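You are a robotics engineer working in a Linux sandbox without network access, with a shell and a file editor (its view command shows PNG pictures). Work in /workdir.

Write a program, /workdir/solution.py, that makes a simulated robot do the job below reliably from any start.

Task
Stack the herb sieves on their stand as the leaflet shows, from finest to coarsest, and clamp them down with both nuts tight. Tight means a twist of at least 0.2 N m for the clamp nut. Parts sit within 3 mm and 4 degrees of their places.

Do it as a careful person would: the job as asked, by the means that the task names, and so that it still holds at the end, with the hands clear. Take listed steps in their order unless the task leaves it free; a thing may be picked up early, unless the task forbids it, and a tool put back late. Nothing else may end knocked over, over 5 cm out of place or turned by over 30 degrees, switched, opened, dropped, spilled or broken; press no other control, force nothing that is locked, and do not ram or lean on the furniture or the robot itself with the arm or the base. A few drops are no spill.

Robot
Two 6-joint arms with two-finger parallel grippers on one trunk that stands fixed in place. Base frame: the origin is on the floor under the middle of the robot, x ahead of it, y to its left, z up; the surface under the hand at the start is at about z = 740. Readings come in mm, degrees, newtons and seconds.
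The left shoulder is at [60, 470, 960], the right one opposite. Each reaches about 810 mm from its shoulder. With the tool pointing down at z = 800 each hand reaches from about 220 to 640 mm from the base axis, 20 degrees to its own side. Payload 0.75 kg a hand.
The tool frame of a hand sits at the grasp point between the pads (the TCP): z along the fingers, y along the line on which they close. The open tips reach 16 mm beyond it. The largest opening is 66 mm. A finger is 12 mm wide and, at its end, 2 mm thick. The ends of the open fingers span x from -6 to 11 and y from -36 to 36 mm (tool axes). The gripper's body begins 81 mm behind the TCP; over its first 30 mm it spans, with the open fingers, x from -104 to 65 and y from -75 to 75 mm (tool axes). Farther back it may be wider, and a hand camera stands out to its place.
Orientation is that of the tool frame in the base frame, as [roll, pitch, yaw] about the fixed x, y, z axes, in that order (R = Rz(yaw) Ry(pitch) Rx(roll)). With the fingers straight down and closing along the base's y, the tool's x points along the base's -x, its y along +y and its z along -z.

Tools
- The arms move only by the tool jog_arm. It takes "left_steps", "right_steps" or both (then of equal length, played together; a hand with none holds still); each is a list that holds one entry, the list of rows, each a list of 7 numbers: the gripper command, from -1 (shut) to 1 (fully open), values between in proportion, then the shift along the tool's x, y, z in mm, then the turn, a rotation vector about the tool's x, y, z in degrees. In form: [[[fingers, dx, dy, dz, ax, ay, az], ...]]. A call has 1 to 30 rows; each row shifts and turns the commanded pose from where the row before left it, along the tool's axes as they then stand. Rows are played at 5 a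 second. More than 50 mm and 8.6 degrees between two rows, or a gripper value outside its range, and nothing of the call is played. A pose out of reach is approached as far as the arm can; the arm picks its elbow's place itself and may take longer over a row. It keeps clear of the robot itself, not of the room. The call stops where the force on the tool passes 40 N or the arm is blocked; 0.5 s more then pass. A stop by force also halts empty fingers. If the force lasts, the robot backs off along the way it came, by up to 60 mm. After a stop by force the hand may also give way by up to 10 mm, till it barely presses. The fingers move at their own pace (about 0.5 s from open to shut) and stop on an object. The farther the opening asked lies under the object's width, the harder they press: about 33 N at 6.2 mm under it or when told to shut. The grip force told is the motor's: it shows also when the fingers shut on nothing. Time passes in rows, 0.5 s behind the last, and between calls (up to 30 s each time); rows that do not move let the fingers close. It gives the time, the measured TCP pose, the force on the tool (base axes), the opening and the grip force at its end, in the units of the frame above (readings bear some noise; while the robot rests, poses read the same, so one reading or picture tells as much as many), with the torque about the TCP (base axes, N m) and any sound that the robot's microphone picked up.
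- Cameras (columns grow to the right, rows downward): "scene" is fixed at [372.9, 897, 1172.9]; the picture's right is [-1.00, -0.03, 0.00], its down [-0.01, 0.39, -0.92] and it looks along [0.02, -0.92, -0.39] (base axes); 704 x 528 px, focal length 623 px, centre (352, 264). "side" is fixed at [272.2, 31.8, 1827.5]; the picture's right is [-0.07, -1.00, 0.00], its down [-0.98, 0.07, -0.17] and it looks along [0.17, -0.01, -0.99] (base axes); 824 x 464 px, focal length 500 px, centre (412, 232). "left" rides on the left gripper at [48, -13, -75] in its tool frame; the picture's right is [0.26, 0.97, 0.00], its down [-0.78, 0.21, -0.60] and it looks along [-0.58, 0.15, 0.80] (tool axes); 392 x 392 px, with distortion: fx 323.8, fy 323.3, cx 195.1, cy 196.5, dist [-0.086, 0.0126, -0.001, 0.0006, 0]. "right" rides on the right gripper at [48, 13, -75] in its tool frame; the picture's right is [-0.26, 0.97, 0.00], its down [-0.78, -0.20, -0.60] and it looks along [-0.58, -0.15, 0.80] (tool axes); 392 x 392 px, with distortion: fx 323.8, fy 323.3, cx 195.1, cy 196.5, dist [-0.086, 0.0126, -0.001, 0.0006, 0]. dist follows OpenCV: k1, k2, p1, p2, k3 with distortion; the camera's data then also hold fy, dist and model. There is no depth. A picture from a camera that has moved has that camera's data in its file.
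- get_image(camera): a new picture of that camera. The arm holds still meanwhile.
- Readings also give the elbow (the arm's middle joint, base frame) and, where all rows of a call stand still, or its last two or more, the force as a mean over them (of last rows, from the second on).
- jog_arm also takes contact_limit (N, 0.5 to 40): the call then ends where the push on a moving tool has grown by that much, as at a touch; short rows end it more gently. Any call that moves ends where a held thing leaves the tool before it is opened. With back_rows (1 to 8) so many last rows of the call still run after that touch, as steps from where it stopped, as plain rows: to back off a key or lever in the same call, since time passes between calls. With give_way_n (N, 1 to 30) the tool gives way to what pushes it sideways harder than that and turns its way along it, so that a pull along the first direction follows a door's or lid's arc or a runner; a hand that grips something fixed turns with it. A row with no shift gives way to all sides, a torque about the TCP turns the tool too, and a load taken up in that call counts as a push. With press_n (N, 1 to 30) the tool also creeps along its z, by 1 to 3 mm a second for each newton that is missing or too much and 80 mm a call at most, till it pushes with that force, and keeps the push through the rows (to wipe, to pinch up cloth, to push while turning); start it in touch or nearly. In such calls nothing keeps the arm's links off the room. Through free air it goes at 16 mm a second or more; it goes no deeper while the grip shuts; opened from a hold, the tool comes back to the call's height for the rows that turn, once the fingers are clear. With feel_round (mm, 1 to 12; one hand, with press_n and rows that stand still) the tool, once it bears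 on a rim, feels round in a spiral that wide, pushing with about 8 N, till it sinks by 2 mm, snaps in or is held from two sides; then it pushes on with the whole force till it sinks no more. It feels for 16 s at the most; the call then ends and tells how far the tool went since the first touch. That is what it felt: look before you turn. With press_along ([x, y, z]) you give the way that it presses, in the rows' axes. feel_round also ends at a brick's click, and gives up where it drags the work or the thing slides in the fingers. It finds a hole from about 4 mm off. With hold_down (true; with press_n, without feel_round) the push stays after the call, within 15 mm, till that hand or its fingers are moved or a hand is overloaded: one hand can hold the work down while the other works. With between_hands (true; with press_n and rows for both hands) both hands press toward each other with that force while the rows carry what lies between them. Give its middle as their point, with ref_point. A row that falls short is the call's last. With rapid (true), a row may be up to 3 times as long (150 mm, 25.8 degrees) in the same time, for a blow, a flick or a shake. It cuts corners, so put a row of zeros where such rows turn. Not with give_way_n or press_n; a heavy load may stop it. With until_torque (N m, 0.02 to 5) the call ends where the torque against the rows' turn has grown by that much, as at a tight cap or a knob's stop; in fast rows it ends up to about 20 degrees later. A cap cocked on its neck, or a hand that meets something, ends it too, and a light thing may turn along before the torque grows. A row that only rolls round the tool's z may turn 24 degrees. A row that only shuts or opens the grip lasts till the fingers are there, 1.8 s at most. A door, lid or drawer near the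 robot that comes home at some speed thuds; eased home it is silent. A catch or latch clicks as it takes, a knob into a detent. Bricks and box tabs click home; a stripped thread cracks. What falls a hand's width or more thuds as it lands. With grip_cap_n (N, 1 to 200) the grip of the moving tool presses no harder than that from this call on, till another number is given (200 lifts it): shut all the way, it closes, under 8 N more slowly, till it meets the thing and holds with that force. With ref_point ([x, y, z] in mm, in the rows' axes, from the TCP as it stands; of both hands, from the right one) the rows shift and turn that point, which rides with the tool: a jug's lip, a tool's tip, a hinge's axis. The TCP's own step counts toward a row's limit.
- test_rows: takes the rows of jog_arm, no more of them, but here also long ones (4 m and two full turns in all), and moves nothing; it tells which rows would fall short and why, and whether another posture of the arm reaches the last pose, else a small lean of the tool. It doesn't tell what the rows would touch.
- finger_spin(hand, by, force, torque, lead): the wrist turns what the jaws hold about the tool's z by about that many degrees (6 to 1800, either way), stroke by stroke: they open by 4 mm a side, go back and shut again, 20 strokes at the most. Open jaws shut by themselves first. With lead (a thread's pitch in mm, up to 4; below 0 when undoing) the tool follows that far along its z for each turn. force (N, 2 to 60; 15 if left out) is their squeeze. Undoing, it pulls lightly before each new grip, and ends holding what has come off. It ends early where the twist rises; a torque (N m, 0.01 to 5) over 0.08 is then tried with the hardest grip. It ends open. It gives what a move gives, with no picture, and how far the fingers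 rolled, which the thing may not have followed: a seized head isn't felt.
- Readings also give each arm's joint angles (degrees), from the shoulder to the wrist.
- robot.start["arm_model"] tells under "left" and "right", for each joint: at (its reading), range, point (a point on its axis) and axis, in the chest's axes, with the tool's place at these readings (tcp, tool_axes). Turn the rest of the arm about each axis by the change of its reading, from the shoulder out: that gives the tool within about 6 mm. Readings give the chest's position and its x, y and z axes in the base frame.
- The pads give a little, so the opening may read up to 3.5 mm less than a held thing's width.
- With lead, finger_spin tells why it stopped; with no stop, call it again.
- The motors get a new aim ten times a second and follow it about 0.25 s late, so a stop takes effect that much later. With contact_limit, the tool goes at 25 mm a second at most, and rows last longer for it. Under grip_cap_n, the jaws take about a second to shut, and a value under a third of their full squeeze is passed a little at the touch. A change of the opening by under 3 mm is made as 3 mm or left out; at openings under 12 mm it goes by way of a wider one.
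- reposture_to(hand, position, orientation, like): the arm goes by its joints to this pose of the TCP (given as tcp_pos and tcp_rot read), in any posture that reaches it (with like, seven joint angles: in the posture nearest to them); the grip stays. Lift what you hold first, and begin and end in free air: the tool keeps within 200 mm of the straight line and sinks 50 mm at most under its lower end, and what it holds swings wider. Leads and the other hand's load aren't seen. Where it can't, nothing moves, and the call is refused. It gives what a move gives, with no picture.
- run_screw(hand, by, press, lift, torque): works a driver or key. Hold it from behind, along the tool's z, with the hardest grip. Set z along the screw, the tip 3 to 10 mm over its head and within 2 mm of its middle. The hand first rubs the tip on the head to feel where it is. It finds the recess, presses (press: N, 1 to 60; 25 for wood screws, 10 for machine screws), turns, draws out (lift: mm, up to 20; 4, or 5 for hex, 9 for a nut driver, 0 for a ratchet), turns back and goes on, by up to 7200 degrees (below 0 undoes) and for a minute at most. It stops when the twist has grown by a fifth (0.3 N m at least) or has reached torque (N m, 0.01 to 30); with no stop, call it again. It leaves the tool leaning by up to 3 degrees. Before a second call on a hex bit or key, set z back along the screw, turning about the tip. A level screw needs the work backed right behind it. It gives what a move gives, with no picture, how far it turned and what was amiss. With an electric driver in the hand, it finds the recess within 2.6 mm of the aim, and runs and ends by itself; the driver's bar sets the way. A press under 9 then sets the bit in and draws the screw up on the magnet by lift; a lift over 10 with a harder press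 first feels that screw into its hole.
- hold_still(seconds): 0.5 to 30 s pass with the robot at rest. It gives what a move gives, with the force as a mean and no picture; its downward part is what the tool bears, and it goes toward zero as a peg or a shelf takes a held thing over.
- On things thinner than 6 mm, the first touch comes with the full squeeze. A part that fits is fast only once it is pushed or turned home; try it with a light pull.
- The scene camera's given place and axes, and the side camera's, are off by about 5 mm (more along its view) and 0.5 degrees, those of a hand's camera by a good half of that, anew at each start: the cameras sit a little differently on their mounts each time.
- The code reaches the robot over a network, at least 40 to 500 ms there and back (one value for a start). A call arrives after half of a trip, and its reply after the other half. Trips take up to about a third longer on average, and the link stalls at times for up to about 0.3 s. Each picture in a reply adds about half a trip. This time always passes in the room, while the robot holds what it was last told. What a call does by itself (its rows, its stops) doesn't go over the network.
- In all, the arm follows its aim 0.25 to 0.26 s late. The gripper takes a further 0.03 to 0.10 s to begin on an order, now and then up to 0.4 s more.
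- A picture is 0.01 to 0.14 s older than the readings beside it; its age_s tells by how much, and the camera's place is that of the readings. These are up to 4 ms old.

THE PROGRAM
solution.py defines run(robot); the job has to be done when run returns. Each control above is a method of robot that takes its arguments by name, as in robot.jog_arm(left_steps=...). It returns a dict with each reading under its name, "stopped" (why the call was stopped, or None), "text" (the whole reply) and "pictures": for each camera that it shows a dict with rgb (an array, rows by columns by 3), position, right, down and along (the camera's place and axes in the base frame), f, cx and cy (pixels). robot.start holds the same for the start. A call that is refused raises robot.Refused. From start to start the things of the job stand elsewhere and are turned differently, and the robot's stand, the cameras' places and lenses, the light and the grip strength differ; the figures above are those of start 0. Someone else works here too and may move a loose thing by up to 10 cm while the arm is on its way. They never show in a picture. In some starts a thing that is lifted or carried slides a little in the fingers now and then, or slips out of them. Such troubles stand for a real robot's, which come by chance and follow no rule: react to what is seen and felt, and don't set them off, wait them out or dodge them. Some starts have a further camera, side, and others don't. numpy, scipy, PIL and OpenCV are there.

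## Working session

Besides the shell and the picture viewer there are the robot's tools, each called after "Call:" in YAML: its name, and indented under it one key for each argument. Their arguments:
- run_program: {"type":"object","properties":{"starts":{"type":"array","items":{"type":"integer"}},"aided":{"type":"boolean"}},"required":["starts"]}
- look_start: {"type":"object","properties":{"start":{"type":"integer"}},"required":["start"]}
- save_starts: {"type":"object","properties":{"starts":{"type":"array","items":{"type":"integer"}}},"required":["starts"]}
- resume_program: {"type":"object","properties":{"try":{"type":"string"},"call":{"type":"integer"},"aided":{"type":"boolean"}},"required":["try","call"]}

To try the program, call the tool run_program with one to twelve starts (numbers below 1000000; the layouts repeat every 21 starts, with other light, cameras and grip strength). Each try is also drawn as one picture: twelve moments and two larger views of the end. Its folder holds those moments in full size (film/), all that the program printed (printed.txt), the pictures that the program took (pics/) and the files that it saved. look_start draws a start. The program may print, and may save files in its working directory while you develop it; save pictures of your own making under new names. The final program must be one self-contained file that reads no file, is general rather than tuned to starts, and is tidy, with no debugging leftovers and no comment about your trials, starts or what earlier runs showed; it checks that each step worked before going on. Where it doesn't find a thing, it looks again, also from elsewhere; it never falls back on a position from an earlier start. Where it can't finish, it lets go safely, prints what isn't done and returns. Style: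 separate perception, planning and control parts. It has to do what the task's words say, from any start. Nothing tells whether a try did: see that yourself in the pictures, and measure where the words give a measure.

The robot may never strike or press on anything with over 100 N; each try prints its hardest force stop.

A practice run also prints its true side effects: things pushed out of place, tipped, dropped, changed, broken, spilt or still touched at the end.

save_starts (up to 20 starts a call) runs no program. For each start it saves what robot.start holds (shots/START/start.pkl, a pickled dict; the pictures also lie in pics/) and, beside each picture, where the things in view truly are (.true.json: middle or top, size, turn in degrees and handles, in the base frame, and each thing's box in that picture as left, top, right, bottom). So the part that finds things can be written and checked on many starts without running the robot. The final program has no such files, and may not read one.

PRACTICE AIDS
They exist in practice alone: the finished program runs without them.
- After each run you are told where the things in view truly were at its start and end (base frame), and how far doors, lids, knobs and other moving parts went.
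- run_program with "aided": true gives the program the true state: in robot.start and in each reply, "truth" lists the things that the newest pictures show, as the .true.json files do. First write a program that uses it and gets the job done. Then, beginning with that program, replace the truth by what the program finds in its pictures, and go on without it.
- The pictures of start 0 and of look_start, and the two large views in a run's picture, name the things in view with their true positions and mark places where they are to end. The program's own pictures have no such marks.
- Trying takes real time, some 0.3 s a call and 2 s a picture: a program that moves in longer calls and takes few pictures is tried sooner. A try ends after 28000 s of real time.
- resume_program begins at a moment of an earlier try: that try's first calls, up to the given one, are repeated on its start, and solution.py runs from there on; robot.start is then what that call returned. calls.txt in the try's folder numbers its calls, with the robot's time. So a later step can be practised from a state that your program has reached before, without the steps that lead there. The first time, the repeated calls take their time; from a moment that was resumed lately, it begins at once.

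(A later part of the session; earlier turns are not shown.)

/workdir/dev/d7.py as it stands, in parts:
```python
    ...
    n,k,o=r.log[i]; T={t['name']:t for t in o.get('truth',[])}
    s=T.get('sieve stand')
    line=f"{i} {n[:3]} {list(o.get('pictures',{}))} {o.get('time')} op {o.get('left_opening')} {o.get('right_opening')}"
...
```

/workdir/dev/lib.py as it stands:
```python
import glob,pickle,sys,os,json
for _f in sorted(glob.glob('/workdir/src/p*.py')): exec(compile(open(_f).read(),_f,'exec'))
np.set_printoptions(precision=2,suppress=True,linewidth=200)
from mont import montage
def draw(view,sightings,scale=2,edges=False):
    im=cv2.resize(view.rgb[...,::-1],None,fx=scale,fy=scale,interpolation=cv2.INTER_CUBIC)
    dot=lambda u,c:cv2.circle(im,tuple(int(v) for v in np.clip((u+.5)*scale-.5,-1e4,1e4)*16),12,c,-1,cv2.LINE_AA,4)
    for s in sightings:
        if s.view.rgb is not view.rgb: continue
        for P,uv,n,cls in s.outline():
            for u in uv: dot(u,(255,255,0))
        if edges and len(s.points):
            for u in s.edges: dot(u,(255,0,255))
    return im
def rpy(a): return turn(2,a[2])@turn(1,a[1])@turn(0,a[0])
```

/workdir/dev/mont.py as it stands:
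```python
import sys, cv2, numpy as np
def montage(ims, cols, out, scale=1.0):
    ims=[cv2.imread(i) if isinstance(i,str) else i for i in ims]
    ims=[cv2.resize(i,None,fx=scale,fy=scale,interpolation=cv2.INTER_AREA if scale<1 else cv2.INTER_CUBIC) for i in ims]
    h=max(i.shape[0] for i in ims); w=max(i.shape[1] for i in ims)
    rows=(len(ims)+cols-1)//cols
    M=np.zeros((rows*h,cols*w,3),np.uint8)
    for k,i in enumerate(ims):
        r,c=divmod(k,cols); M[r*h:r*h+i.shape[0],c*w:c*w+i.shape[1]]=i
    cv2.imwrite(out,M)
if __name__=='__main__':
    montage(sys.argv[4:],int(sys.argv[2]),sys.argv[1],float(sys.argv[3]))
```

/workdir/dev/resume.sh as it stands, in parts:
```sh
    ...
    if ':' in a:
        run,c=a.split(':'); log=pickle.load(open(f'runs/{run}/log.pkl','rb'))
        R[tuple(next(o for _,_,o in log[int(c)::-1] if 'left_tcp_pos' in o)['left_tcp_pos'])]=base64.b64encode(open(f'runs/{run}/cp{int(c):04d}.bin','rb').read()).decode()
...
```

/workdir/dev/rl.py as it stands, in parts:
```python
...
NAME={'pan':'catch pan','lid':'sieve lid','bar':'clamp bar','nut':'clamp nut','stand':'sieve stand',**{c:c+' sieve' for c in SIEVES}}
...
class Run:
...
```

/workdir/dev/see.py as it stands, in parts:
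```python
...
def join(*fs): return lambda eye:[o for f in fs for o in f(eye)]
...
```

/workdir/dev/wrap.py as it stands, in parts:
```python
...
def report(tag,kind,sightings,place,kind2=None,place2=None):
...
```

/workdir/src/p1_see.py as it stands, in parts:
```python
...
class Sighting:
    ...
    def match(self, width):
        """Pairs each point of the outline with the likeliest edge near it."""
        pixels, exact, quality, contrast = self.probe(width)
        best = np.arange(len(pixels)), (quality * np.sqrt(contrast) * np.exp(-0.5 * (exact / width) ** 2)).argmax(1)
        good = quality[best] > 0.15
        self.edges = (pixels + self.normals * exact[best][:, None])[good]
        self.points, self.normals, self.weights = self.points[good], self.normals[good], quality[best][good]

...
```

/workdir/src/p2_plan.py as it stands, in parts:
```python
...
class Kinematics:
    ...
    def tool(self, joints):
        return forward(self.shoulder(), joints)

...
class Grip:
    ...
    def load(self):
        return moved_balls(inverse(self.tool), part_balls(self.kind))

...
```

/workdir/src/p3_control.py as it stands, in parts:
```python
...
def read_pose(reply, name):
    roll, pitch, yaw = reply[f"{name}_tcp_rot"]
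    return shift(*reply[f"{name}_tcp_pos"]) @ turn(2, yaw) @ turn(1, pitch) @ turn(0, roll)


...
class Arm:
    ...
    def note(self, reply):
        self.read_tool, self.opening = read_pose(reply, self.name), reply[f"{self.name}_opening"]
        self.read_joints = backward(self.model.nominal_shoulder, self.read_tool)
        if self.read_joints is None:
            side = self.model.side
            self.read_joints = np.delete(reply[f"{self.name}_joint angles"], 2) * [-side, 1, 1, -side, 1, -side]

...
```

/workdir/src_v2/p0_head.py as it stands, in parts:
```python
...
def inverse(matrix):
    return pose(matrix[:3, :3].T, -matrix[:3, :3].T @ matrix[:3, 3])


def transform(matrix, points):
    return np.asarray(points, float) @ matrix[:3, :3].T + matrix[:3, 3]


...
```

```bash
cd /workdir/runs; for s in 030_start2 030_start4 030_start6 029_start5 029_start1; do python3 - $s <<'E'
import sys,re
L=open(sys.argv[1]+'/report.txt').read().split('\n'); out=[]; last=None
for l in L:
    m=re.match(r'\d+ +seated nut.*rel \[(.*?)\].*err \[(.*?)\]',l)
    if m: last=float(m[1].split()[2]),float(m[2].split()[2])
    m=re.match(r'\d+ # +run ([\d.]+)',l)
    if m: out.append(f'{last[0]:.1f}({last[1]:+.1f})>{m[1][1:]}')
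    if '# cp' in l and out: print(' '.join(out)); out=[]
E
done
```

```text
202.6(+2.6)>99.0 202.4(+2.4)>97.9 201.1(+2.1)>96.9 200.0(+2.0)>95.8 198.9(+1.9)>94.8 198.1(+2.1)>93.8 197.0(+2.0)>92.9
201.7(+1.7)>99.0 201.0(+2.0)>97.9 200.0(+2.0)>96.9 199.1(+2.1)>95.8 198.2(+2.2)>94.8 196.9(+1.9)>93.8 196.1(+2.1)>92.9
202.3(+2.3)>99.0 201.3(+1.3)>97.9 200.4(+1.4)>96.9 199.2(+1.2)>95.8 197.9(+1.9)>94.8 196.4(+1.4)>93.8 195.5(+1.5)>92.9
201.8(+1.8)>99.0 200.8(+1.8)>97.9 200.0(+2.0)>96.9 198.7(+1.7)>95.8 197.7(+1.7)>94.8 196.7(+1.7)>93.8 195.6(+1.6)>92.9
202.1(+2.1)>99.0 200.7(+1.7)>97.9 200.0(+2.0)>96.9 198.7(+1.7)>95.8 197.6(+1.6)>94.8 196.6(+1.6)>93.8 196.0(+2.0)>92.9
202.3(+2.3)>99.0 200.8(+1.8)>97.9 199.6(+1.6)>96.9 198.9(+1.9)>95.8 197.8(+1.8)>94.8 197.0(+2.0)>93.8 196.2(+2.2)>92.9
202.6(+2.6)>99.0 201.6(+2.6)>97.9 200.7(+2.7)>96.9 199.9(+2.9)>95.8 198.8(+2.8)>94.8 197.4(+2.4)>93.8 196.3(+2.3)>92.9
202.2(+2.2)>99.0 201.1(+2.1)>97.9 199.7(+1.7)>96.9 198.6(+1.6)>95.8 197.6(+1.6)>94.8 196.9(+1.9)>93.8 195.7(+1.7)>92.9
201.7(+1.7)>99.0 199.8(+0.8)>97.9 198.8(+0.8)>96.9 197.6(+0.6)>95.8 196.7(+0.7)>94.8 195.8(+0.8)>93.8 194.1(+0.1)>92.9
201.8(+1.8)>99.0 200.9(+1.9)>97.9 199.9(+1.9)>96.9 198.6(+1.6)>95.8 197.6(+1.6)>94.8 196.4(+1.4)>93.8 195.3(+1.3)>92.9
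```

```bash
cd /workdir/runs; cat */printed.txt | grep -E '^[0-9]+ +!' | sed -E 's/^[0-9]+ +! //; s/row [0-9]+//; s/[0-9]+ N//' | cut -c1-110 | sort | uniq -c | sort -rn | head -20; cd ../dev; cat > d11.py <<'E'
from rl import *
import collections
C=collections.Counter()
for run in sys.argv[1:]:
    try: r=Run(run)
    except Exception as e: continue
    for n,k,o in r.log:
        for l in o.get('text','').split('\n'):
            if any(w in l.lower() for w in ('sound','slip','slid','left the','thud','crack')): C[(l[:110] if 'sound' not in l else l[l.index('sound'):][:60])]+=1
for k,v in C.most_common(12): print(v,k)
E
python3 d11.py $(cd ../runs; ls -d 024* 029* 030* 015*)
```

```text
     16 the right arm cannot reach far enough
      7 an arm cannot reach far enough
      6 the stand is not in its place
      6 the stack does not look right
      6 the bar does not sit right
      6 no hand can bring the pan to its place
      3 the stand does not follow the hands
      3 the nut has moved
      3 the nut does not show over the stand
      3 a move was stopped: stopped in  (right hand): the force on the tool passed its limit at  (the readings are fro
      2 there is no clear way for the arm
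      2 the bar has moved
      2 the bar does not go in
      2 no hand can bring the nut to its place
      2 a move was stopped: stopped in  (left hand): the force on the tool passed its limit at  (the readings are from
      1 the yellow has moved
      1 the purple has moved
      1 the nut does not sit right
      1 the nut does not go in
      1 the left hand does not hold the bar
1 stopped in row 4 (left hand): the held thing left the tool; the commanded pose is now the measured one
```

```bash
cd /workdir/dev; cat > d12.py <<'E'
from lib import *
for d in sorted(glob.glob('/workdir/runs/0*')):
    if int(d.split('/')[-1][:3])<12 or not os.path.exists(d+'/log.pkl'): continue
    log=pickle.load(open(d+'/log.pkl','rb')); out=[]; n=0
    for side in ('left','right'):
        prev=None
        for i,(nm,k,o) in enumerate(log):
            if nm!='jog_arm' or 'truth' not in o: continue
            T=read_pose(o,side); st=k.get(side+'_steps')
            if st is None: continue
            if st[0][-1][0]>-1: prev=None; continue
            c=[t for t in o['truth'] if t['name']!='sieve stand']
            if prev is None:
                t=min(c,key=lambda t:math.dist(t['centre'],T[:3,3]),default=None)
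                if t is None or math.dist(t['centre'],T[:3,3])>50 or t['centre'][2]>765: prev='x'; continue
                prev=(t['name'],transform(inverse(T),t['centre']),t['tilt']); n+=1; continue
            if prev=='x': continue
            c=[t for t in c if t['name']==prev[0]]
            if not c: continue
            t=min(c,key=lambda t:math.dist(t['centre'],T[:3,3])); p=transform(inverse(T),t['centre'])
            rows=np.array(st[0]); far=np.abs(rows[:,1:4].sum(0)).max()
            if far>35 and (np.linalg.norm(p-prev[1])>4 or abs(t['tilt']-prev[2])>4): out.append(f"{i}{side[0]} {prev[0][:9]} {(p-prev[1]).round()} t{prev[2]}>{t['tilt']}")
            prev=(prev[0],p,t['tilt'])
    print(d.split('/')[-1],n,'; '.join(out).replace('. ',',').replace(' ',' ')[:420])
E
python3 d12.py 2>&1 | sed 's/  */ /g' | tail -42
```

```text
013_start0 0 
013_start2 2 62l catch pan [ 0,-1,-1.] t2>30; 65l catch pan [ 3, 1,-2.] t30>1
013_start5 1 
014_start0 3 84l green sie [-4, 3,-3.] t0>21; 85l green sie [ 1,-6,-1.] t21>1; 58r catch pan [-2,-2,-4.] t1>30; 59r catch pan [1,6,1.] t30>5
014_start2 5 63l catch pan [-0,-2,-2.] t2>30; 66l catch pan [ 3, 1,-1.] t30>1; 152r blue siev [ 15,-22, -1.] t2>3; 153r blue siev [5,5,1.] t3>3
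014_start5 5 144r red sieve [-3,-3,-2.] t0>12; 147r red sieve [5,3,2.] t12>1
014_start9 1 61r catch pan [-4, 2, 2.] t2>38; 62r catch pan [ 4, 3,-1.] t38>4
015_start0 7 88l green sie [-3, 3,-3.] t0>21; 89l green sie [ 1,-6,-1.] t21>1; 125l red sieve [-1,-0, 0.] t4>9; 201l yellow si [ 0,-1, 1.] t1>6; 248l purple si [-4, 3,-6.] t0>27; 249l purple si [-1,-6, 0.] t27>3; 58r catch pan [-3,-2,-2.] t3>24; 59r catch pan [ 1, 6,-1.] t24>7
015_start10 1 
015_start13 8 97l green sie [ 4,-5,-4.] t2>1; 136l red sieve [-5,-8,-1.] t0>2; 272l purple si [ 1,-4, 1.] t1>8; 273l purple si [ 4,-2, 1.] t8>1; 59r catch pan [-2, 4, 2.] t7>4; 174r blue siev [ -7, -3,-11.] t0>24; 175r blue siev [ 1,11,-2.] t24>4; 351r sieve lid [-8,-8,-9.] t0>44; 352r sieve lid [ 1, 12,-10.] t44>1
015_start14 6 210l yellow si [ 4,-7,10.] t1>24; 211l yellow si [2,8,1.] t24>1; 255l purple si [ 2,-3, 3.] t2>4; 256l purple si [3,4,1.] t4>2; 62r catch pan [ 5,-4,-1.] t1>6; 63r catch pan [ 5,-3,-1.] t6>1; 64r catch pan [ 3, 4,-0.] t1>1; 107r green sie [ 2,-5, 5.] t1>13; 108r green sie [-5,-8, 1.] t13>3; 307r orange si [10,-3,-1.] t2>2; 345r sieve lid [ 3,-3,-0.] t1>1
015_start15 8 59l catch pan [ 5,-4,-0.] t1>18; 60l catch pan [ 1,-2, 2.] t18>40; 63l catch pan [ 9,14, 6.] t40>2; 95l green sie [-2,-5,-0.] t3>3; 96l green sie [ 5,-11, 5.] t3>40; 97l green sie [ 9,12, 5.] t40>2; 131l red sieve [-11, 2, -3.] t1>0; 189l blue siev [-4, 3,-2.] t1>1; 228l blue siev [ 2,-2, 1.] t5>10; 230l blue siev [ 1,-0,-3.] t10>16; 249l blue siev [-4, 4,-2.] t0>0; 291l yellow si [-3,-4, 0.] t0>2; 292l yellow si 
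015_start2 8 61l catch pan [ 1,-1,-2.] t2>30; 64l catch pan [ 4,-0,-1.] t30>1; 161r blue siev [ 15,-21, -2.] t4>5; 162r blue siev [4,5,1.] t5>4; 325r sieve lid [ 0,-7,-1.] t1>3; 326r sieve lid [ 6,-7,-2.] t3>0; 327r sieve lid [5,4,0.] t0>1
015_start5 8 145r red sieve [-3,-3,-2.] t1>11; 148r red sieve [5,3,3.] t11>1; 261r purple si [-3,-6,-4.] t0>16; 264r purple si [ 1,10, 1.] t16>1
015_start9 8 254l purple si [1,0,1.] t2>7; 255l purple si [-1, 2,-1.] t7>2; 61r catch pan [-4, 3, 2.] t3>38; 62r catch pan [ 5, 3,-1.] t38>4; 96r green sie [-3, 5, 1.] t1>28; 97r green sie [ 6, 2,-1.] t28>2; 165r blue siev [-3, 3,-1.] t4>2; 300r orange si [-3, 4, 2.] t1>25; 301r orange si [ 4, 3,-1.] t25>1
016_start9 8 225l clamp nut [ 0,-0,-0.] t23>28; 235l clamp nut [-0,-1, 0.] t26>36; 295l clamp nut [ 0,-0, 0.] t19>14; 59r clamp bar [-5,-3, 2.] t1>1; 516r clamp nut [-2,-4, 1.] t18>23; 539r clamp nut [-5, 0, 0.] t1>0
017_start9 2 66r clamp nut [-4,-4, 0.] t1>1
018_start9 0 
019_start9 0 
020_start9 0 
021_start9 0 
022_start9 0 
023_start9 0 
024_start0 10 92l green sie [-3, 3,-4.] t0>21; 93l green sie [ 0,-6,-1.] t21>0; 126l red sieve [-1, 0, 5.] t4>9; 130l red sieve [-1,-1,-0.] t9>1; 131l red sieve [-1,-3, 2.] t1>9; 188l yellow si [-2, 1, 9.] t2>10; 192l yellow si [ 1,-2, 1.] t10>5; 193l yellow si [-1,-1, 2.] t5>10; 251l purple si [-4, 3,-4.] t3>22; 252l purple si [ 1,-5,-1.] t22>3; 433l clamp bar [-2,-1,-8.] t17>2; 58r catch pan [-3,-2,-3.] t0>30; 59r catch pan [ 1,
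024_start10 14 138l red sieve [-2,-7,-4.] t0>3; 259l yellow si [-10, -3, -4.] t1>2; 331l purple si [ 1,-6, 4.] t1>13; 332l purple si [ 5,-0,-0.] t13>1; 62r catch pan [ 1,-6,-2.] t1>60; 63r catch pan [-5, 6,-1.] t60>4; 213r blue siev [-1,-2,-3.] t0>20; 214r blue siev [-1,-0,-0.] t20>0; 350r purple si [-0,-4,-1.] t0>23; 353r purple si [-1, 3, 1.] t23>2
024_start16 11 154l red sieve [ 4, 6,-0.] t3>3; 259l purple si [-3, 0,-0.] t2>9; 260l purple si [-3,-2, 0.] t9>2; 293l orange si [-0, 3, 1.] t1>6; 294l orange si [-4, 3, 1.] t6>1; 406l clamp bar [ 6,-2,-3.] t1>1; 59r catch pan [ 6, 4,-2.] t0>0; 79r catch pan [10,-0, 9.] t1>33; 80r catch pan [ -8,-13, 1.] t33>1; 81r catch pan [4,1,0.] t1>1; 118r green sie [11,-2, 9.] t1>33; 119r green sie [ -8,-13, 2.] t33>0; 338r sieve lid [ 2,-3
024_start17 11 101l green sie [-4,-6, 0.] t0>6; 102l green sie [-5,-5, 1.] t6>1; 103l green sie [-3, 3,-1.] t1>0; 151l red sieve [ 6,-11, -4.] t33>2; 269l purple si [-0,-5,-1.] t1>5; 270l purple si [ 3,-5,-1.] t5>1; 308l orange si [ -1,-11, -7.] t1>0; 343l sieve lid [4,7,1.] t1>30; 346l sieve lid [ 4,-8,-6.] t30>1; 419l clamp bar [-4,-0, 1.] t1>0; 190r blue siev [11,-0,11.] t0>30; 191r blue siev [ -5,-17, 1.] t30>1; 192r blue sie
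024_start18 15 75l catch pan [3,1,4.] t1>7; 76l catch pan [-3, 4, 2.] t7>1; 125l green sie [2,3,0.] t1>9; 126l green sie [-3, 5, 0.] t9>1; 170l red sieve [ 3, 8,-3.] t2>2; 228l blue siev [1,3,3.] t4>1; 270l yellow si [ 6,-1, 8.] t2>32; 271l yellow si [-4, 9, 4.] t32>1; 303l purple si [3,0,2.] t2>10; 304l purple si [-1, 5, 1.] t10>2; 344l orange si [ 4, 7,11.] t0>2; 398l sieve lid [ 3, 3,-3.] t1>1; 471l clamp bar [ 4, 1,-0.] t1>0; 5
024_start19 12 104l green sie [-1,-3, 0.] t32>2; 136l red sieve [ 1, 7,-0.] t0>56; 137l red sieve [-4,-6,-2.] t56>1; 169r blue siev [ 4,-4, 2.] t1>34; 170r blue siev [-4,-5, 2.] t34>2; 302r sieve lid [5,1,0.] t1>54; 303r sieve lid [-4,-6, 4.] t54>1; 349r clamp bar [6,2,0.] t0>1; 544r clamp nut [ 6, 0,-1.] t1>1
025_start0 0 
026_start17 0 
027_start0 5 
028_start17 3 15l clamp bar [-4,-0, 1.] t2>1; 79l clamp nut [-3, 3,-0.] t1>1; 115r clamp nut [ 3, 3,-0.] t1>0; 116r clamp nut [ 1, 5,-1.] t0>1
029_start1 10 252l purple si [ 7,-7,11.] t5>23; 253l purple si [-1, 9, 1.] t23>5; 57r catch pan [-5, 6, 0.] t2>9; 58r catch pan [-6, 4, 1.] t9>2; 59r catch pan [-3,-4, 0.] t2>2; 103r green sie [-6, 7,-5.] t1>27; 104r green sie [ 7, 9,-2.] t27>2; 105r green sie [-3,-4,-1.] t2>2; 134r red sieve [ 6,12,-3.] t1>1; 135r red sieve [-3,-3,-1.] t1>2; 168r blue siev [-4, 5, 1.] t0>9; 169r blue siev [ 3, 7,-1.] t9>1; 170r blue siev [-2,-4,-
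029_start10 16 124l red sieve [-2,-5,-3.] t1>6; 125l red sieve [ 0,-2,-2.] t6>1; 233l yellow si [-10, -2, -5.] t1>1; 286l purple si [ 1,-7, 3.] t1>14; 287l purple si [ 5,-0, 1.] t14>1; 518l clamp nut [-4, 4,-1.] t0>1; 62r catch pan [ 1,-6,-1.] t1>61; 63r catch pan [-4, 5,-3.] t61>2; 197r blue siev [ 1,-3,-3.] t1>20; 198r blue siev [-1, 1,-0.] t20>1; 304r purple si [ 0,-4,-1.] t1>24; 307r purple si [-0, 3, 1.] t24>2; 341r orange si 
029_start2 13 62l catch pan [ 1,-2,-1.] t0>29; 65l catch pan [ 4, 0,-1.] t29>2; 247l purple si [ 1,-2, 1.] t0>7; 249l purple si [ 2,-2,-0.] t7>1; 178r blue siev [ 14,-23, -2.] t3>3; 179r blue siev [5,4,1.] t3>2; 313r sieve lid [ 4,-4,-3.] t0>1; 383r clamp bar [ 3,-8, 6.] t1>18; 384r clamp bar [-13, -9, 8.] t18>1; 427r clamp bar [12,12,-9.] t1>1; 613r clamp bar [-2, 4,-3.] t7>25; 614r clamp bar [-7, 2, 2.] t25>26; 615r clamp bar [
029_start3 11 59l catch pan [ 5,10, 6.] t0>56; 60l catch pan [-16, 1, 11.] t56>0; 106l green sie [ 5,15,-0.] t1>1; 107l green sie [ 6,-2,-1.] t1>1; 158l red sieve [ 7,18, 2.] t1>1; 159l red sieve [ 6,-3, 0.] t1>0; 255l purple si [-2, 4,-0.] t2>1; 368l clamp bar [-5, 2, 0.] t0>0; 369l clamp bar [ 4,-1, 5.] t0>0; 463l clamp nut [ 5,-3,-0.] t1>0; 464l clamp nut [ 2,-6, 0.] t0>0; 191r blue siev [-3, 4, 1.] t3>2; 291r orange si [-1, 3
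029_start5 12 120l red sieve [ 0,-1, 1.] t1>17; 121l red sieve [1,0,0.] t17>0; 58r catch pan [ 1,-1,13.] t1>1; 139r red sieve [-2,-3,-2.] t0>12; 142r red sieve [4,3,3.] t12>3; 248r purple si [ -2,-10, -2.] t0>24; 251r purple si [ 1,13, 2.] t24>2; 328r sieve lid [-0,-6, 3.] t1>1
029_start6 0 
030_start2 14 344l purple si [ 1,-2, 2.] t1>7; 345l purple si [ 2,-1,-0.] t7>1; 463l clamp bar [-3,-2, 1.] t0>13; 464l clamp bar [-2, 3,-0.] t13>0; 99r catch pan [-3, 3, 0.] t1>1; 276r blue siev [ 6,-3,-1.] t0>1; 277r blue siev [ 6, 4,-0.] t1>2; 417r sieve lid [ 3,-5,-1.] t1>1; 563r clamp nut [15, 3, 0.] t1>0; 564r clamp nut [ 5,12,-1.] t0>0
030_start4 11 160l green sie [-8, 0,-1.] t0>1; 161l green sie [-6, 7,-2.] t1>1; 209l red sieve [-9,-3,-2.] t0>0; 210l red sieve [-8, 5,-1.] t0>1; 212l red sieve [ 3, 3,-0.] t0>0; 293l yellow si [-14,-14, 1.] t0>1; 295l yellow si [1,5,0.] t1>1; 327l purple si [ -3,-19, 6.] t3>9; 328l purple si [ 2,-4, 0.] t9>10; 329l purple si [13,-7,-4.] t10>4; 330l purple si [-5, 1, 1.] t4>3; 494l clamp nut [-8,-0, 1.] t0>0; 495l clamp nut [-8,
030_start6 15 117l clamp nut [1,0,1.] t2>19; 118l clamp nut [ 2, 1,-1.] t19>0; 331l yellow si [ 1,-5, 2.] t1>12; 332l yellow si [5,0,1.] t12>2; 80r green sie [1,3,3.] t1>4; 81r green sie [5,3,1.] t4>0; 100r purple si [ 1,-4, 1.] t0>1; 103r purple si [-0,-1, 1.] t1>8; 177r catch pan [-2, 1,-3.] t1>8; 179r catch pan [ 3, 7,-0.] t8>1; 365r purple si [-6,-2,-3.] t1>1; 447r sieve lid [-6, 0, 1.] t0>1; 486r clamp bar [-7,-3, 2.] t0>12; 
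```

```bash
cd /workdir/dev; cat > d12.py <<'E'
from rl import *
for d in sorted(glob.glob('/workdir/runs/0*')):
    name=d.split('/')[-1]
    if name[:3] not in sys.argv[1:] or not glob.glob(d+'/cp*.bin'): continue
    try: R=Run(name)
    except Exception: continue
    log=R.log; out=[]; n=0
    for arm in R.job.arms:
        side=arm.name; prev=None
        for i,(nm,k,o) in enumerate(log):
            st=k.get(side+'_steps')
            if nm!='jog_arm' or 'truth' not in o or st is None: continue
            if st[0][-1][0]>-1: prev=None; continue
            arm.note(o); T=arm.tool(); c=[t for t in o['truth'] if t['name']!='sieve stand']
            if prev is None:
                t=min(c,key=lambda t:math.dist(t['centre'],T[:3,3]),default=None)
                if t is None or math.dist(t['centre'],T[:3,3])>55 or t['centre'][2]>765: prev='x'; continue
                prev=(t['name'],transform(inverse(T),t['centre']),inverse(T)[:3,2],0); n+=1; first=prev; continue
            if prev=='x': continue
            c=[t for t in c if t['name']==prev[0]]
            if not c: continue
            t=min(c,key=lambda t:math.dist(t['centre'],T[:3,3])); p=transform(inverse(T),t['centre'])
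            far=np.abs(np.array(st[0])[:,1:4].sum(0)).max(); dt=t['tilt']-math.degrees(math.acos(min(1,(T[:3,:3]@prev[2])[2])))
            if far>25 and (np.linalg.norm(p-prev[1])>4.5 or abs(dt-prev[3])>5): out.append(f"{i}{side[0]} {prev[0][:7]} {(p-prev[1]).round().astype(int).tolist()} t{dt-prev[3]:.0f}")
            prev=(prev[0],p,prev[2],dt)
    if out: print(name,n,'; '.join(out)[:200])
E
python3 d12.py 015 024 029 030 2>&1 | tail -22
```

```text
015_start0 7 58r catch p [-1, 0, 2] t-8; 59r catch p [2, 1, -1] t12
015_start10 1 59r catch p [-3, -6, 0] t0
015_start13 8 97l green s [1, 15, 0] t-3; 136l red sie [5, -5, -3] t2; 174r blue si [2, 4, -5] t1; 175r blue si [5, 1, 0] t3; 351r sieve l [0, 5, -4] t1; 352r sieve l [8, 1, -4] t0
015_start14 8 108r green s [0, 2, 1] t6; 307r orange  [-3, -3, 2] t-0
015_start15 8 63l catch p [-4, -1, 4] t2; 96l green s [-5, 1, 4] t-3; 131l red sie [5, -5, -1] t-1; 189l blue si [1, -4, 0] t0; 167r blue si [1, 6, 0] t-0; 327r purple  [-1, 1, -4] t-0
015_start2 8 61l catch p [-7, -6, -1] t-1; 64l catch p [3, -3, 4] t-0; 96l green s [8, 4, 1] t-1; 129l red sie [3, 4, 0] t0; 130l red sie [5, 0, 0] t1; 274l orange  [2, 5, 0] t1; 161r blue si [1, -9, -2] t1
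015_start5 9 127l red sie [5, -3, 0] t1; 60r catch p [1, -5, 0] t-0; 145r red sie [-2, 4, -1] t-1; 148r red sie [3, -8, 1] t1
015_start9 8 62r catch p [-1, -1, 1] t6
024_start0 10 126l red sie [0, 0, 5] t8; 130l red sie [0, -1, -1] t-15; 131l red sie [0, -1, 0] t15; 188l yellow  [-1, 1, 9] t10; 192l yellow  [1, -1, 0] t-10; 193l yellow  [-1, 0, 0] t10; 433l clamp b [-2, 0, -8] 
024_start10 14 138l red sie [-2, 7, -1] t3; 259l yellow  [1, -8, -4] t1; 62r catch p [-2, 5, -4] t-1; 63r catch p [5, 4, 0] t4; 103r green s [-4, 0, 3] t-0; 157r red sie [-5, 0, 3] t0; 213r blue si [-1, 5, -2] t0; 2
024_start16 12 154l red sie [-3, 6, 2] t-0; 406l clamp b [0, 14, -1] t0; 458l clamp n [2, 8, 0] t1; 459l clamp n [7, 2, -1] t-0; 59r catch p [7, -5, -2] t-0; 79r catch p [-2, -4, 4] t-1; 80r catch p [-5, 2, 1] t1; 1
024_start17 12 308l orange  [-1, -6, 1] t-1; 383l clamp b [2, -4, 1] t-0; 577l clamp n [4, 3, 0] t-1; 190r blue si [0, -5, 4] t-0; 191r blue si [-4, -2, -1] t1
024_start18 15 170l red sie [-4, 7, 3] t0; 227l blue si [-2, -2, 1] t-5; 270l yellow  [-4, 0, 2] t-2; 271l yellow  [-2, -4, 4] t1; 344l orange  [-5, -3, 6] t2; 577l clamp n [9, 4, -1] t1; 207r blue si [3, -3, -4] t-
024_start19 12 136l red sie [-4, -3, -1] t1; 137l red sie [2, -4, 3] t0; 169r blue si [-1, -4, 2] t-1; 303r sieve l [-4, 0, 3] t-1; 349r clamp b [5, -1, 0] t0
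029_start1 11 252l purple  [1, 4, 3] t-8; 253l purple  [-5, 4, -2] t8; 461l clamp n [-2, -4, -1] t-1; 462l clamp n [-4, -4, -2] t-0; 103r green s [1, 5, -4] t-0; 104r green s [5, 2, -1] t2; 289r orange  [-4, 4, 3] 
029_start10 16 233l yellow  [2, -7, -4] t0; 518l clamp n [-2, -6, -1] t1; 62r catch p [-2, 5, -3] t-0; 63r catch p [6, 3, -1] t1; 149r red sie [-4, 1, 3] t-0; 198r blue si [3, 3, 1] t2; 257r yellow  [-5, 0, 2] t0; 3
029_start2 13 62l catch p [-5, -6, 0] t-0; 65l catch p [3, -3, 3] t0; 100l green s [6, 3, 0] t1; 139l red sie [3, 4, 0] t1; 140l red sie [5, 0, 0] t-0; 279l orange  [-7, -3, 3] t1; 178r blue si [1, -8, -2] t-0; 427
029_start5 13 466l clamp n [-1, -7, 0] t-0; 57r catch p [0, -5, 0] t1; 58r catch p [4, -2, 13] t-1; 139r red sie [-1, 5, -1] t2; 142r red sie [2, -10, 1] t1; 176r blue si [0, -5, 1] t1; 209r yellow  [-4, 3, 0] t-6;
030_start2 15 62l clamp b [-5, -4, 0] t-0; 63l clamp b [1, -6, 0] t-1; 241l red sie [7, 2, 0] t-0; 463l clamp b [-2, 6, 0] t1; 464l clamp b [5, 5, -1] t-0; 500l clamp n [9, 3, 1] t1; 563r clamp n [3, -8, -1] t-1; 5
030_start4 13 293l yellow  [-4, -2, 1] t-0; 327l purple  [0, -1, 2] t-6; 329l purple  [0, 1, -1] t6; 494l clamp n [-4, -3, 1] t-0; 495l clamp n [-6, 3, 0] t1; 65r clamp b [4, 3, 0] t-0; 66r clamp b [1, 5, 0] t-1; 1
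030_start6 15 117l clamp n [1, -5, 2] t-0; 118l clamp n [-4, -4, 0] t-1; 531l clamp n [-3, -4, 1] t0; 365r purple  [-7, -1, -1] t0; 447r sieve l [-5, 2, 1] t-0; 486r clamp b [-4, 3, 1] t0; 487r clamp b [-4, -2, 2] 
```

```bash
cd /workdir/dev; cat > d13.py <<'E'
from rl import *
for name,i0,i1,side,kind in (('024_start0',123,131,0,'red'),('024_start0',185,193,0,'yellow'),('029_start5',55,62,1,'pan')):
    R=Run(name); arm=R.job.arms[side]; print(name,kind)
    for i in range(i0,i1):
        nm,k,o=R.log[i]
        if nm!='jog_arm' or arm.name+'_steps' not in k: continue
        arm.note(o); T=arm.tool(); t=[t for t in o['truth'] if t['name']==NAME[kind]]
        if t: print('  ',i,o['time'],len(k[arm.name+'_steps'][0]),T[:3,3].round(),transform(inverse(T),t[0]['centre']).round(),t[0]['tilt'],o[arm.name+'_opening'],o[arm.name+'_gripper_force'])
E
python3 d13.py
```

```text
024_start0 red
   123 209.8 7 [415. 235. 768.] [13. 41.  8.] 0 22.1 0.0
   124 210.9 2 [414. 236. 768.] [12. 40.  8.] 0 22.1 0.1
   125 212.1 2 [414. 236. 768.] [10. 38.  8.] 4 4.1 33.4
   126 214.2 7 [415. 236. 820.] [10. 38. 13.] 9 2.9 33.3
   130 220.2 10 [444.  93. 855.] [10. 37. 12.] 1 2.9 32.7
024_start0 yellow
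   185 306.8 7 [599. 372. 769.] [14. 41.  8.] 0 21.8 0.2
   186 307.9 2 [598. 373. 767.] [13. 38.  7.] 0 21.8 0.0
   187 309.1 2 [597. 373. 767.] [11. 37.  7.] 2 4.2 33.4
   188 311.2 7 [597. 373. 818.] [10. 38. 16.] 10 2.7 32.5
   192 320.2 14 [512. 155. 844.] [11. 37. 16.] 5 2.7 33.4
029_start5 pan
   57 132.3 10 [ 406. -368.  821.] [ -3. -40.  14.] 1 2.9 33.6
   58 135.6 12 [ 370. -184.  816.] [  0. -42.  27.] 1 2.6 33.1
   59 138.7 11 [ 481. -187.  808.] [ -1. -42.  27.] 2 2.6 33.1
```

```bash
cd /workdir && ls && wc -l src/* dev/wrap.py && cat src/p0_head.py
```

```text
dev
pics
runs
shots
solution.py
src
src_v1
src_v2
start0
v
   132 src/p0_head.py
   655 src/p1_see.py
   563 src/p2_plan.py
   247 src/p3_control.py
   651 src/p4_job.py
    69 dev/wrap.py
  2317 total
"""Stack the herb sieves on their stand, finest first, and clamp them with the bar and both nuts.

The file has four parts: perception (finds things and calibrates the arms with the hand cameras),
planning (grips and collision-free paths), control (moves the soft arms) and the job itself.
Lengths are in mm and angles in degrees. Poses are 4x4 matrices in the base frame.
"""
import collections
import contextlib
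import copy
import heapq
import itertools
import math

import cv2
import numpy as np
from scipy import ndimage

# ---------------------------------------------------------------------------------------------
# The things of the job. A part's frame is at the middle of its underside, z up, x along it.
# ---------------------------------------------------------------------------------------------

TABLE = 740.0
SIEVES = ("green", "red", "blue", "yellow", "purple", "orange")  # 0.5, 1, 2, 4, 6 and 8 mm mesh
STACK_ORDER, CLAMP = ("pan",) + SIEVES + ("lid",), ("bar", "nut")
RING_RADIUS, RING_BORE, RING_HEIGHT, RIM_BEVEL = 39.0, 36.5, 26.0, 0.7  # the pan and the sieves
SKIRT_RADIUS, SKIRT_HEIGHT, SKIRT_BEVEL = 34.6, 7.0, 1.2
LID_EDGE, LID_TOP, KNOB_RADIUS, KNOB_TOP = 9.4, 10.0, 10.3, 27.0
BAR_LENGTH, BAR_WIDTH, BEAM_BOTTOM, BAR_TOP, BAR_BORE = 160.0, 24.0, 21.0, 31.4, 4.8
NUT_RADIUS, NUT_HEIGHT, NUT_BORE, KNURL_BOTTOM, KNURL_TOP, COLLAR_RADIUS = 12.8, 18.0, 4.1, 6.0, 16.8, 8.0
PLATE_LENGTH, PLATE_WIDTH, PLATE_BOTTOM, PLATE_TOP = 162.7, 108.4, 6.0, 17.8
SEAT_RADIUS, SEAT_TOP = 40.5, 26.0
ROD_OFFSET, ROD_RADIUS, ROD_TOP = 64.0, 4.0, 214.0
LEVELS = {kind: (RING_HEIGHT - SKIRT_HEIGHT) * (count + 1) for count, kind in enumerate(STACK_ORDER)}  # over the table
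LEVELS["bar"] = LEVELS["lid"] + LID_TOP
LEVELS["nut"] = 200.0  # where it meets the thread
NUT_DOWN, THREAD_PITCH = 192.9, 1.25  # where it meets the bar

# The robot
SHOULDER = np.array([60.0, 470.0, 0.0])  # the left one, from the chest
UPPER_ARM, FOREARM, HAND, ELBOW_SET = 305.9, 300.0, 199.7, 11.3
FINGER_TIP, PAD_MIDDLE, WIDE_OPEN = 16.0, 2.5, 66.0

# ---------------------------------------------------------------------------------------------
# Geometry
# ---------------------------------------------------------------------------------------------


def pose(rotation=np.eye(3), place=(0, 0, 0)):
    matrix = np.eye(4)
    matrix[:3, :3], matrix[:3, 3] = rotation, place
    return matrix


def shift(x=0.0, y=0.0, z=0.0):
    return pose(place=(x, y, z))


def turn(axis, angle):
    """Rotation about the x, y or z axis (0, 1, 2)."""
    c, s = math.cos(math.radians(angle)), math.sin(math.radians(angle))
    i, j = (axis + 1) % 3, (axis + 2) % 3
    matrix = np.eye(4)
    matrix[i, i], matrix[i, j], matrix[j, i], matrix[j, j] = c, -s, s, c
    return matrix


def nudge(step):
    """The pose that a shift and a rotation vector make."""
    return pose(cv2.Rodrigues(np.radians(np.asarray(step[3:], float)))[0], step[:3])


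def rotation_vector(matrix):
    axis = np.array([matrix[2, 1] - matrix[1, 2], matrix[0, 2] - matrix[2, 0], matrix[1, 0] - matrix[0, 1]]) / 2
    sine = np.linalg.norm(axis)
    return axis * math.degrees(math.atan2(sine, (np.trace(matrix[:3, :3]) - 1) / 2)) / max(sine, 1e-12)


def inverse(matrix):
    return pose(matrix[:3, :3].T, -matrix[:3, :3].T @ matrix[:3, 3])


def transform(matrix, points):
    return np.asarray(points, float) @ matrix[:3, :3].T + matrix[:3, 3]


def difference(start, goal):
    """The shift and the rotation vector from one pose to another, in base axes."""
    return np.r_[goal[:3, 3] - start[:3, 3], rotation_vector(goal @ inverse(start))]


def between(start, goal, share):
    """The pose a share of the straight way from one pose to another."""
    step = difference(start, goal) * share
    return pose((nudge(step) @ start)[:3, :3], start[:3, 3] + step[:3])


def within(error, tolerances):
    return np.linalg.norm(error[:2] / tolerances[:2]) < 1 and (np.abs(error) < tolerances).all()


def standing(x, y, z=TABLE, yaw=0.0):
    return shift(x, y, z) @ turn(2, yaw)


def yaw_of(matrix):
    return math.degrees(math.atan2(matrix[1, 0], matrix[0, 0]))


def lean_of(matrix):
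    return math.degrees(math.acos(min(1.0, matrix[2, 2])))


def bearing(vector):
    return math.degrees(math.atan2(vector[1], vector[0]))


def wrap(angle, period=360.0):
    return (angle + period / 2) % period - period / 2


def unit(vectors):
    return vectors / (np.linalg.norm(vectors, axis=-1, keepdims=True) + 1e-12)


def ramp(value, zero, one):
    return np.clip((value - zero) / (one - zero), 0, 1)


class Failure(Exception):
    """A step did not work."""
```

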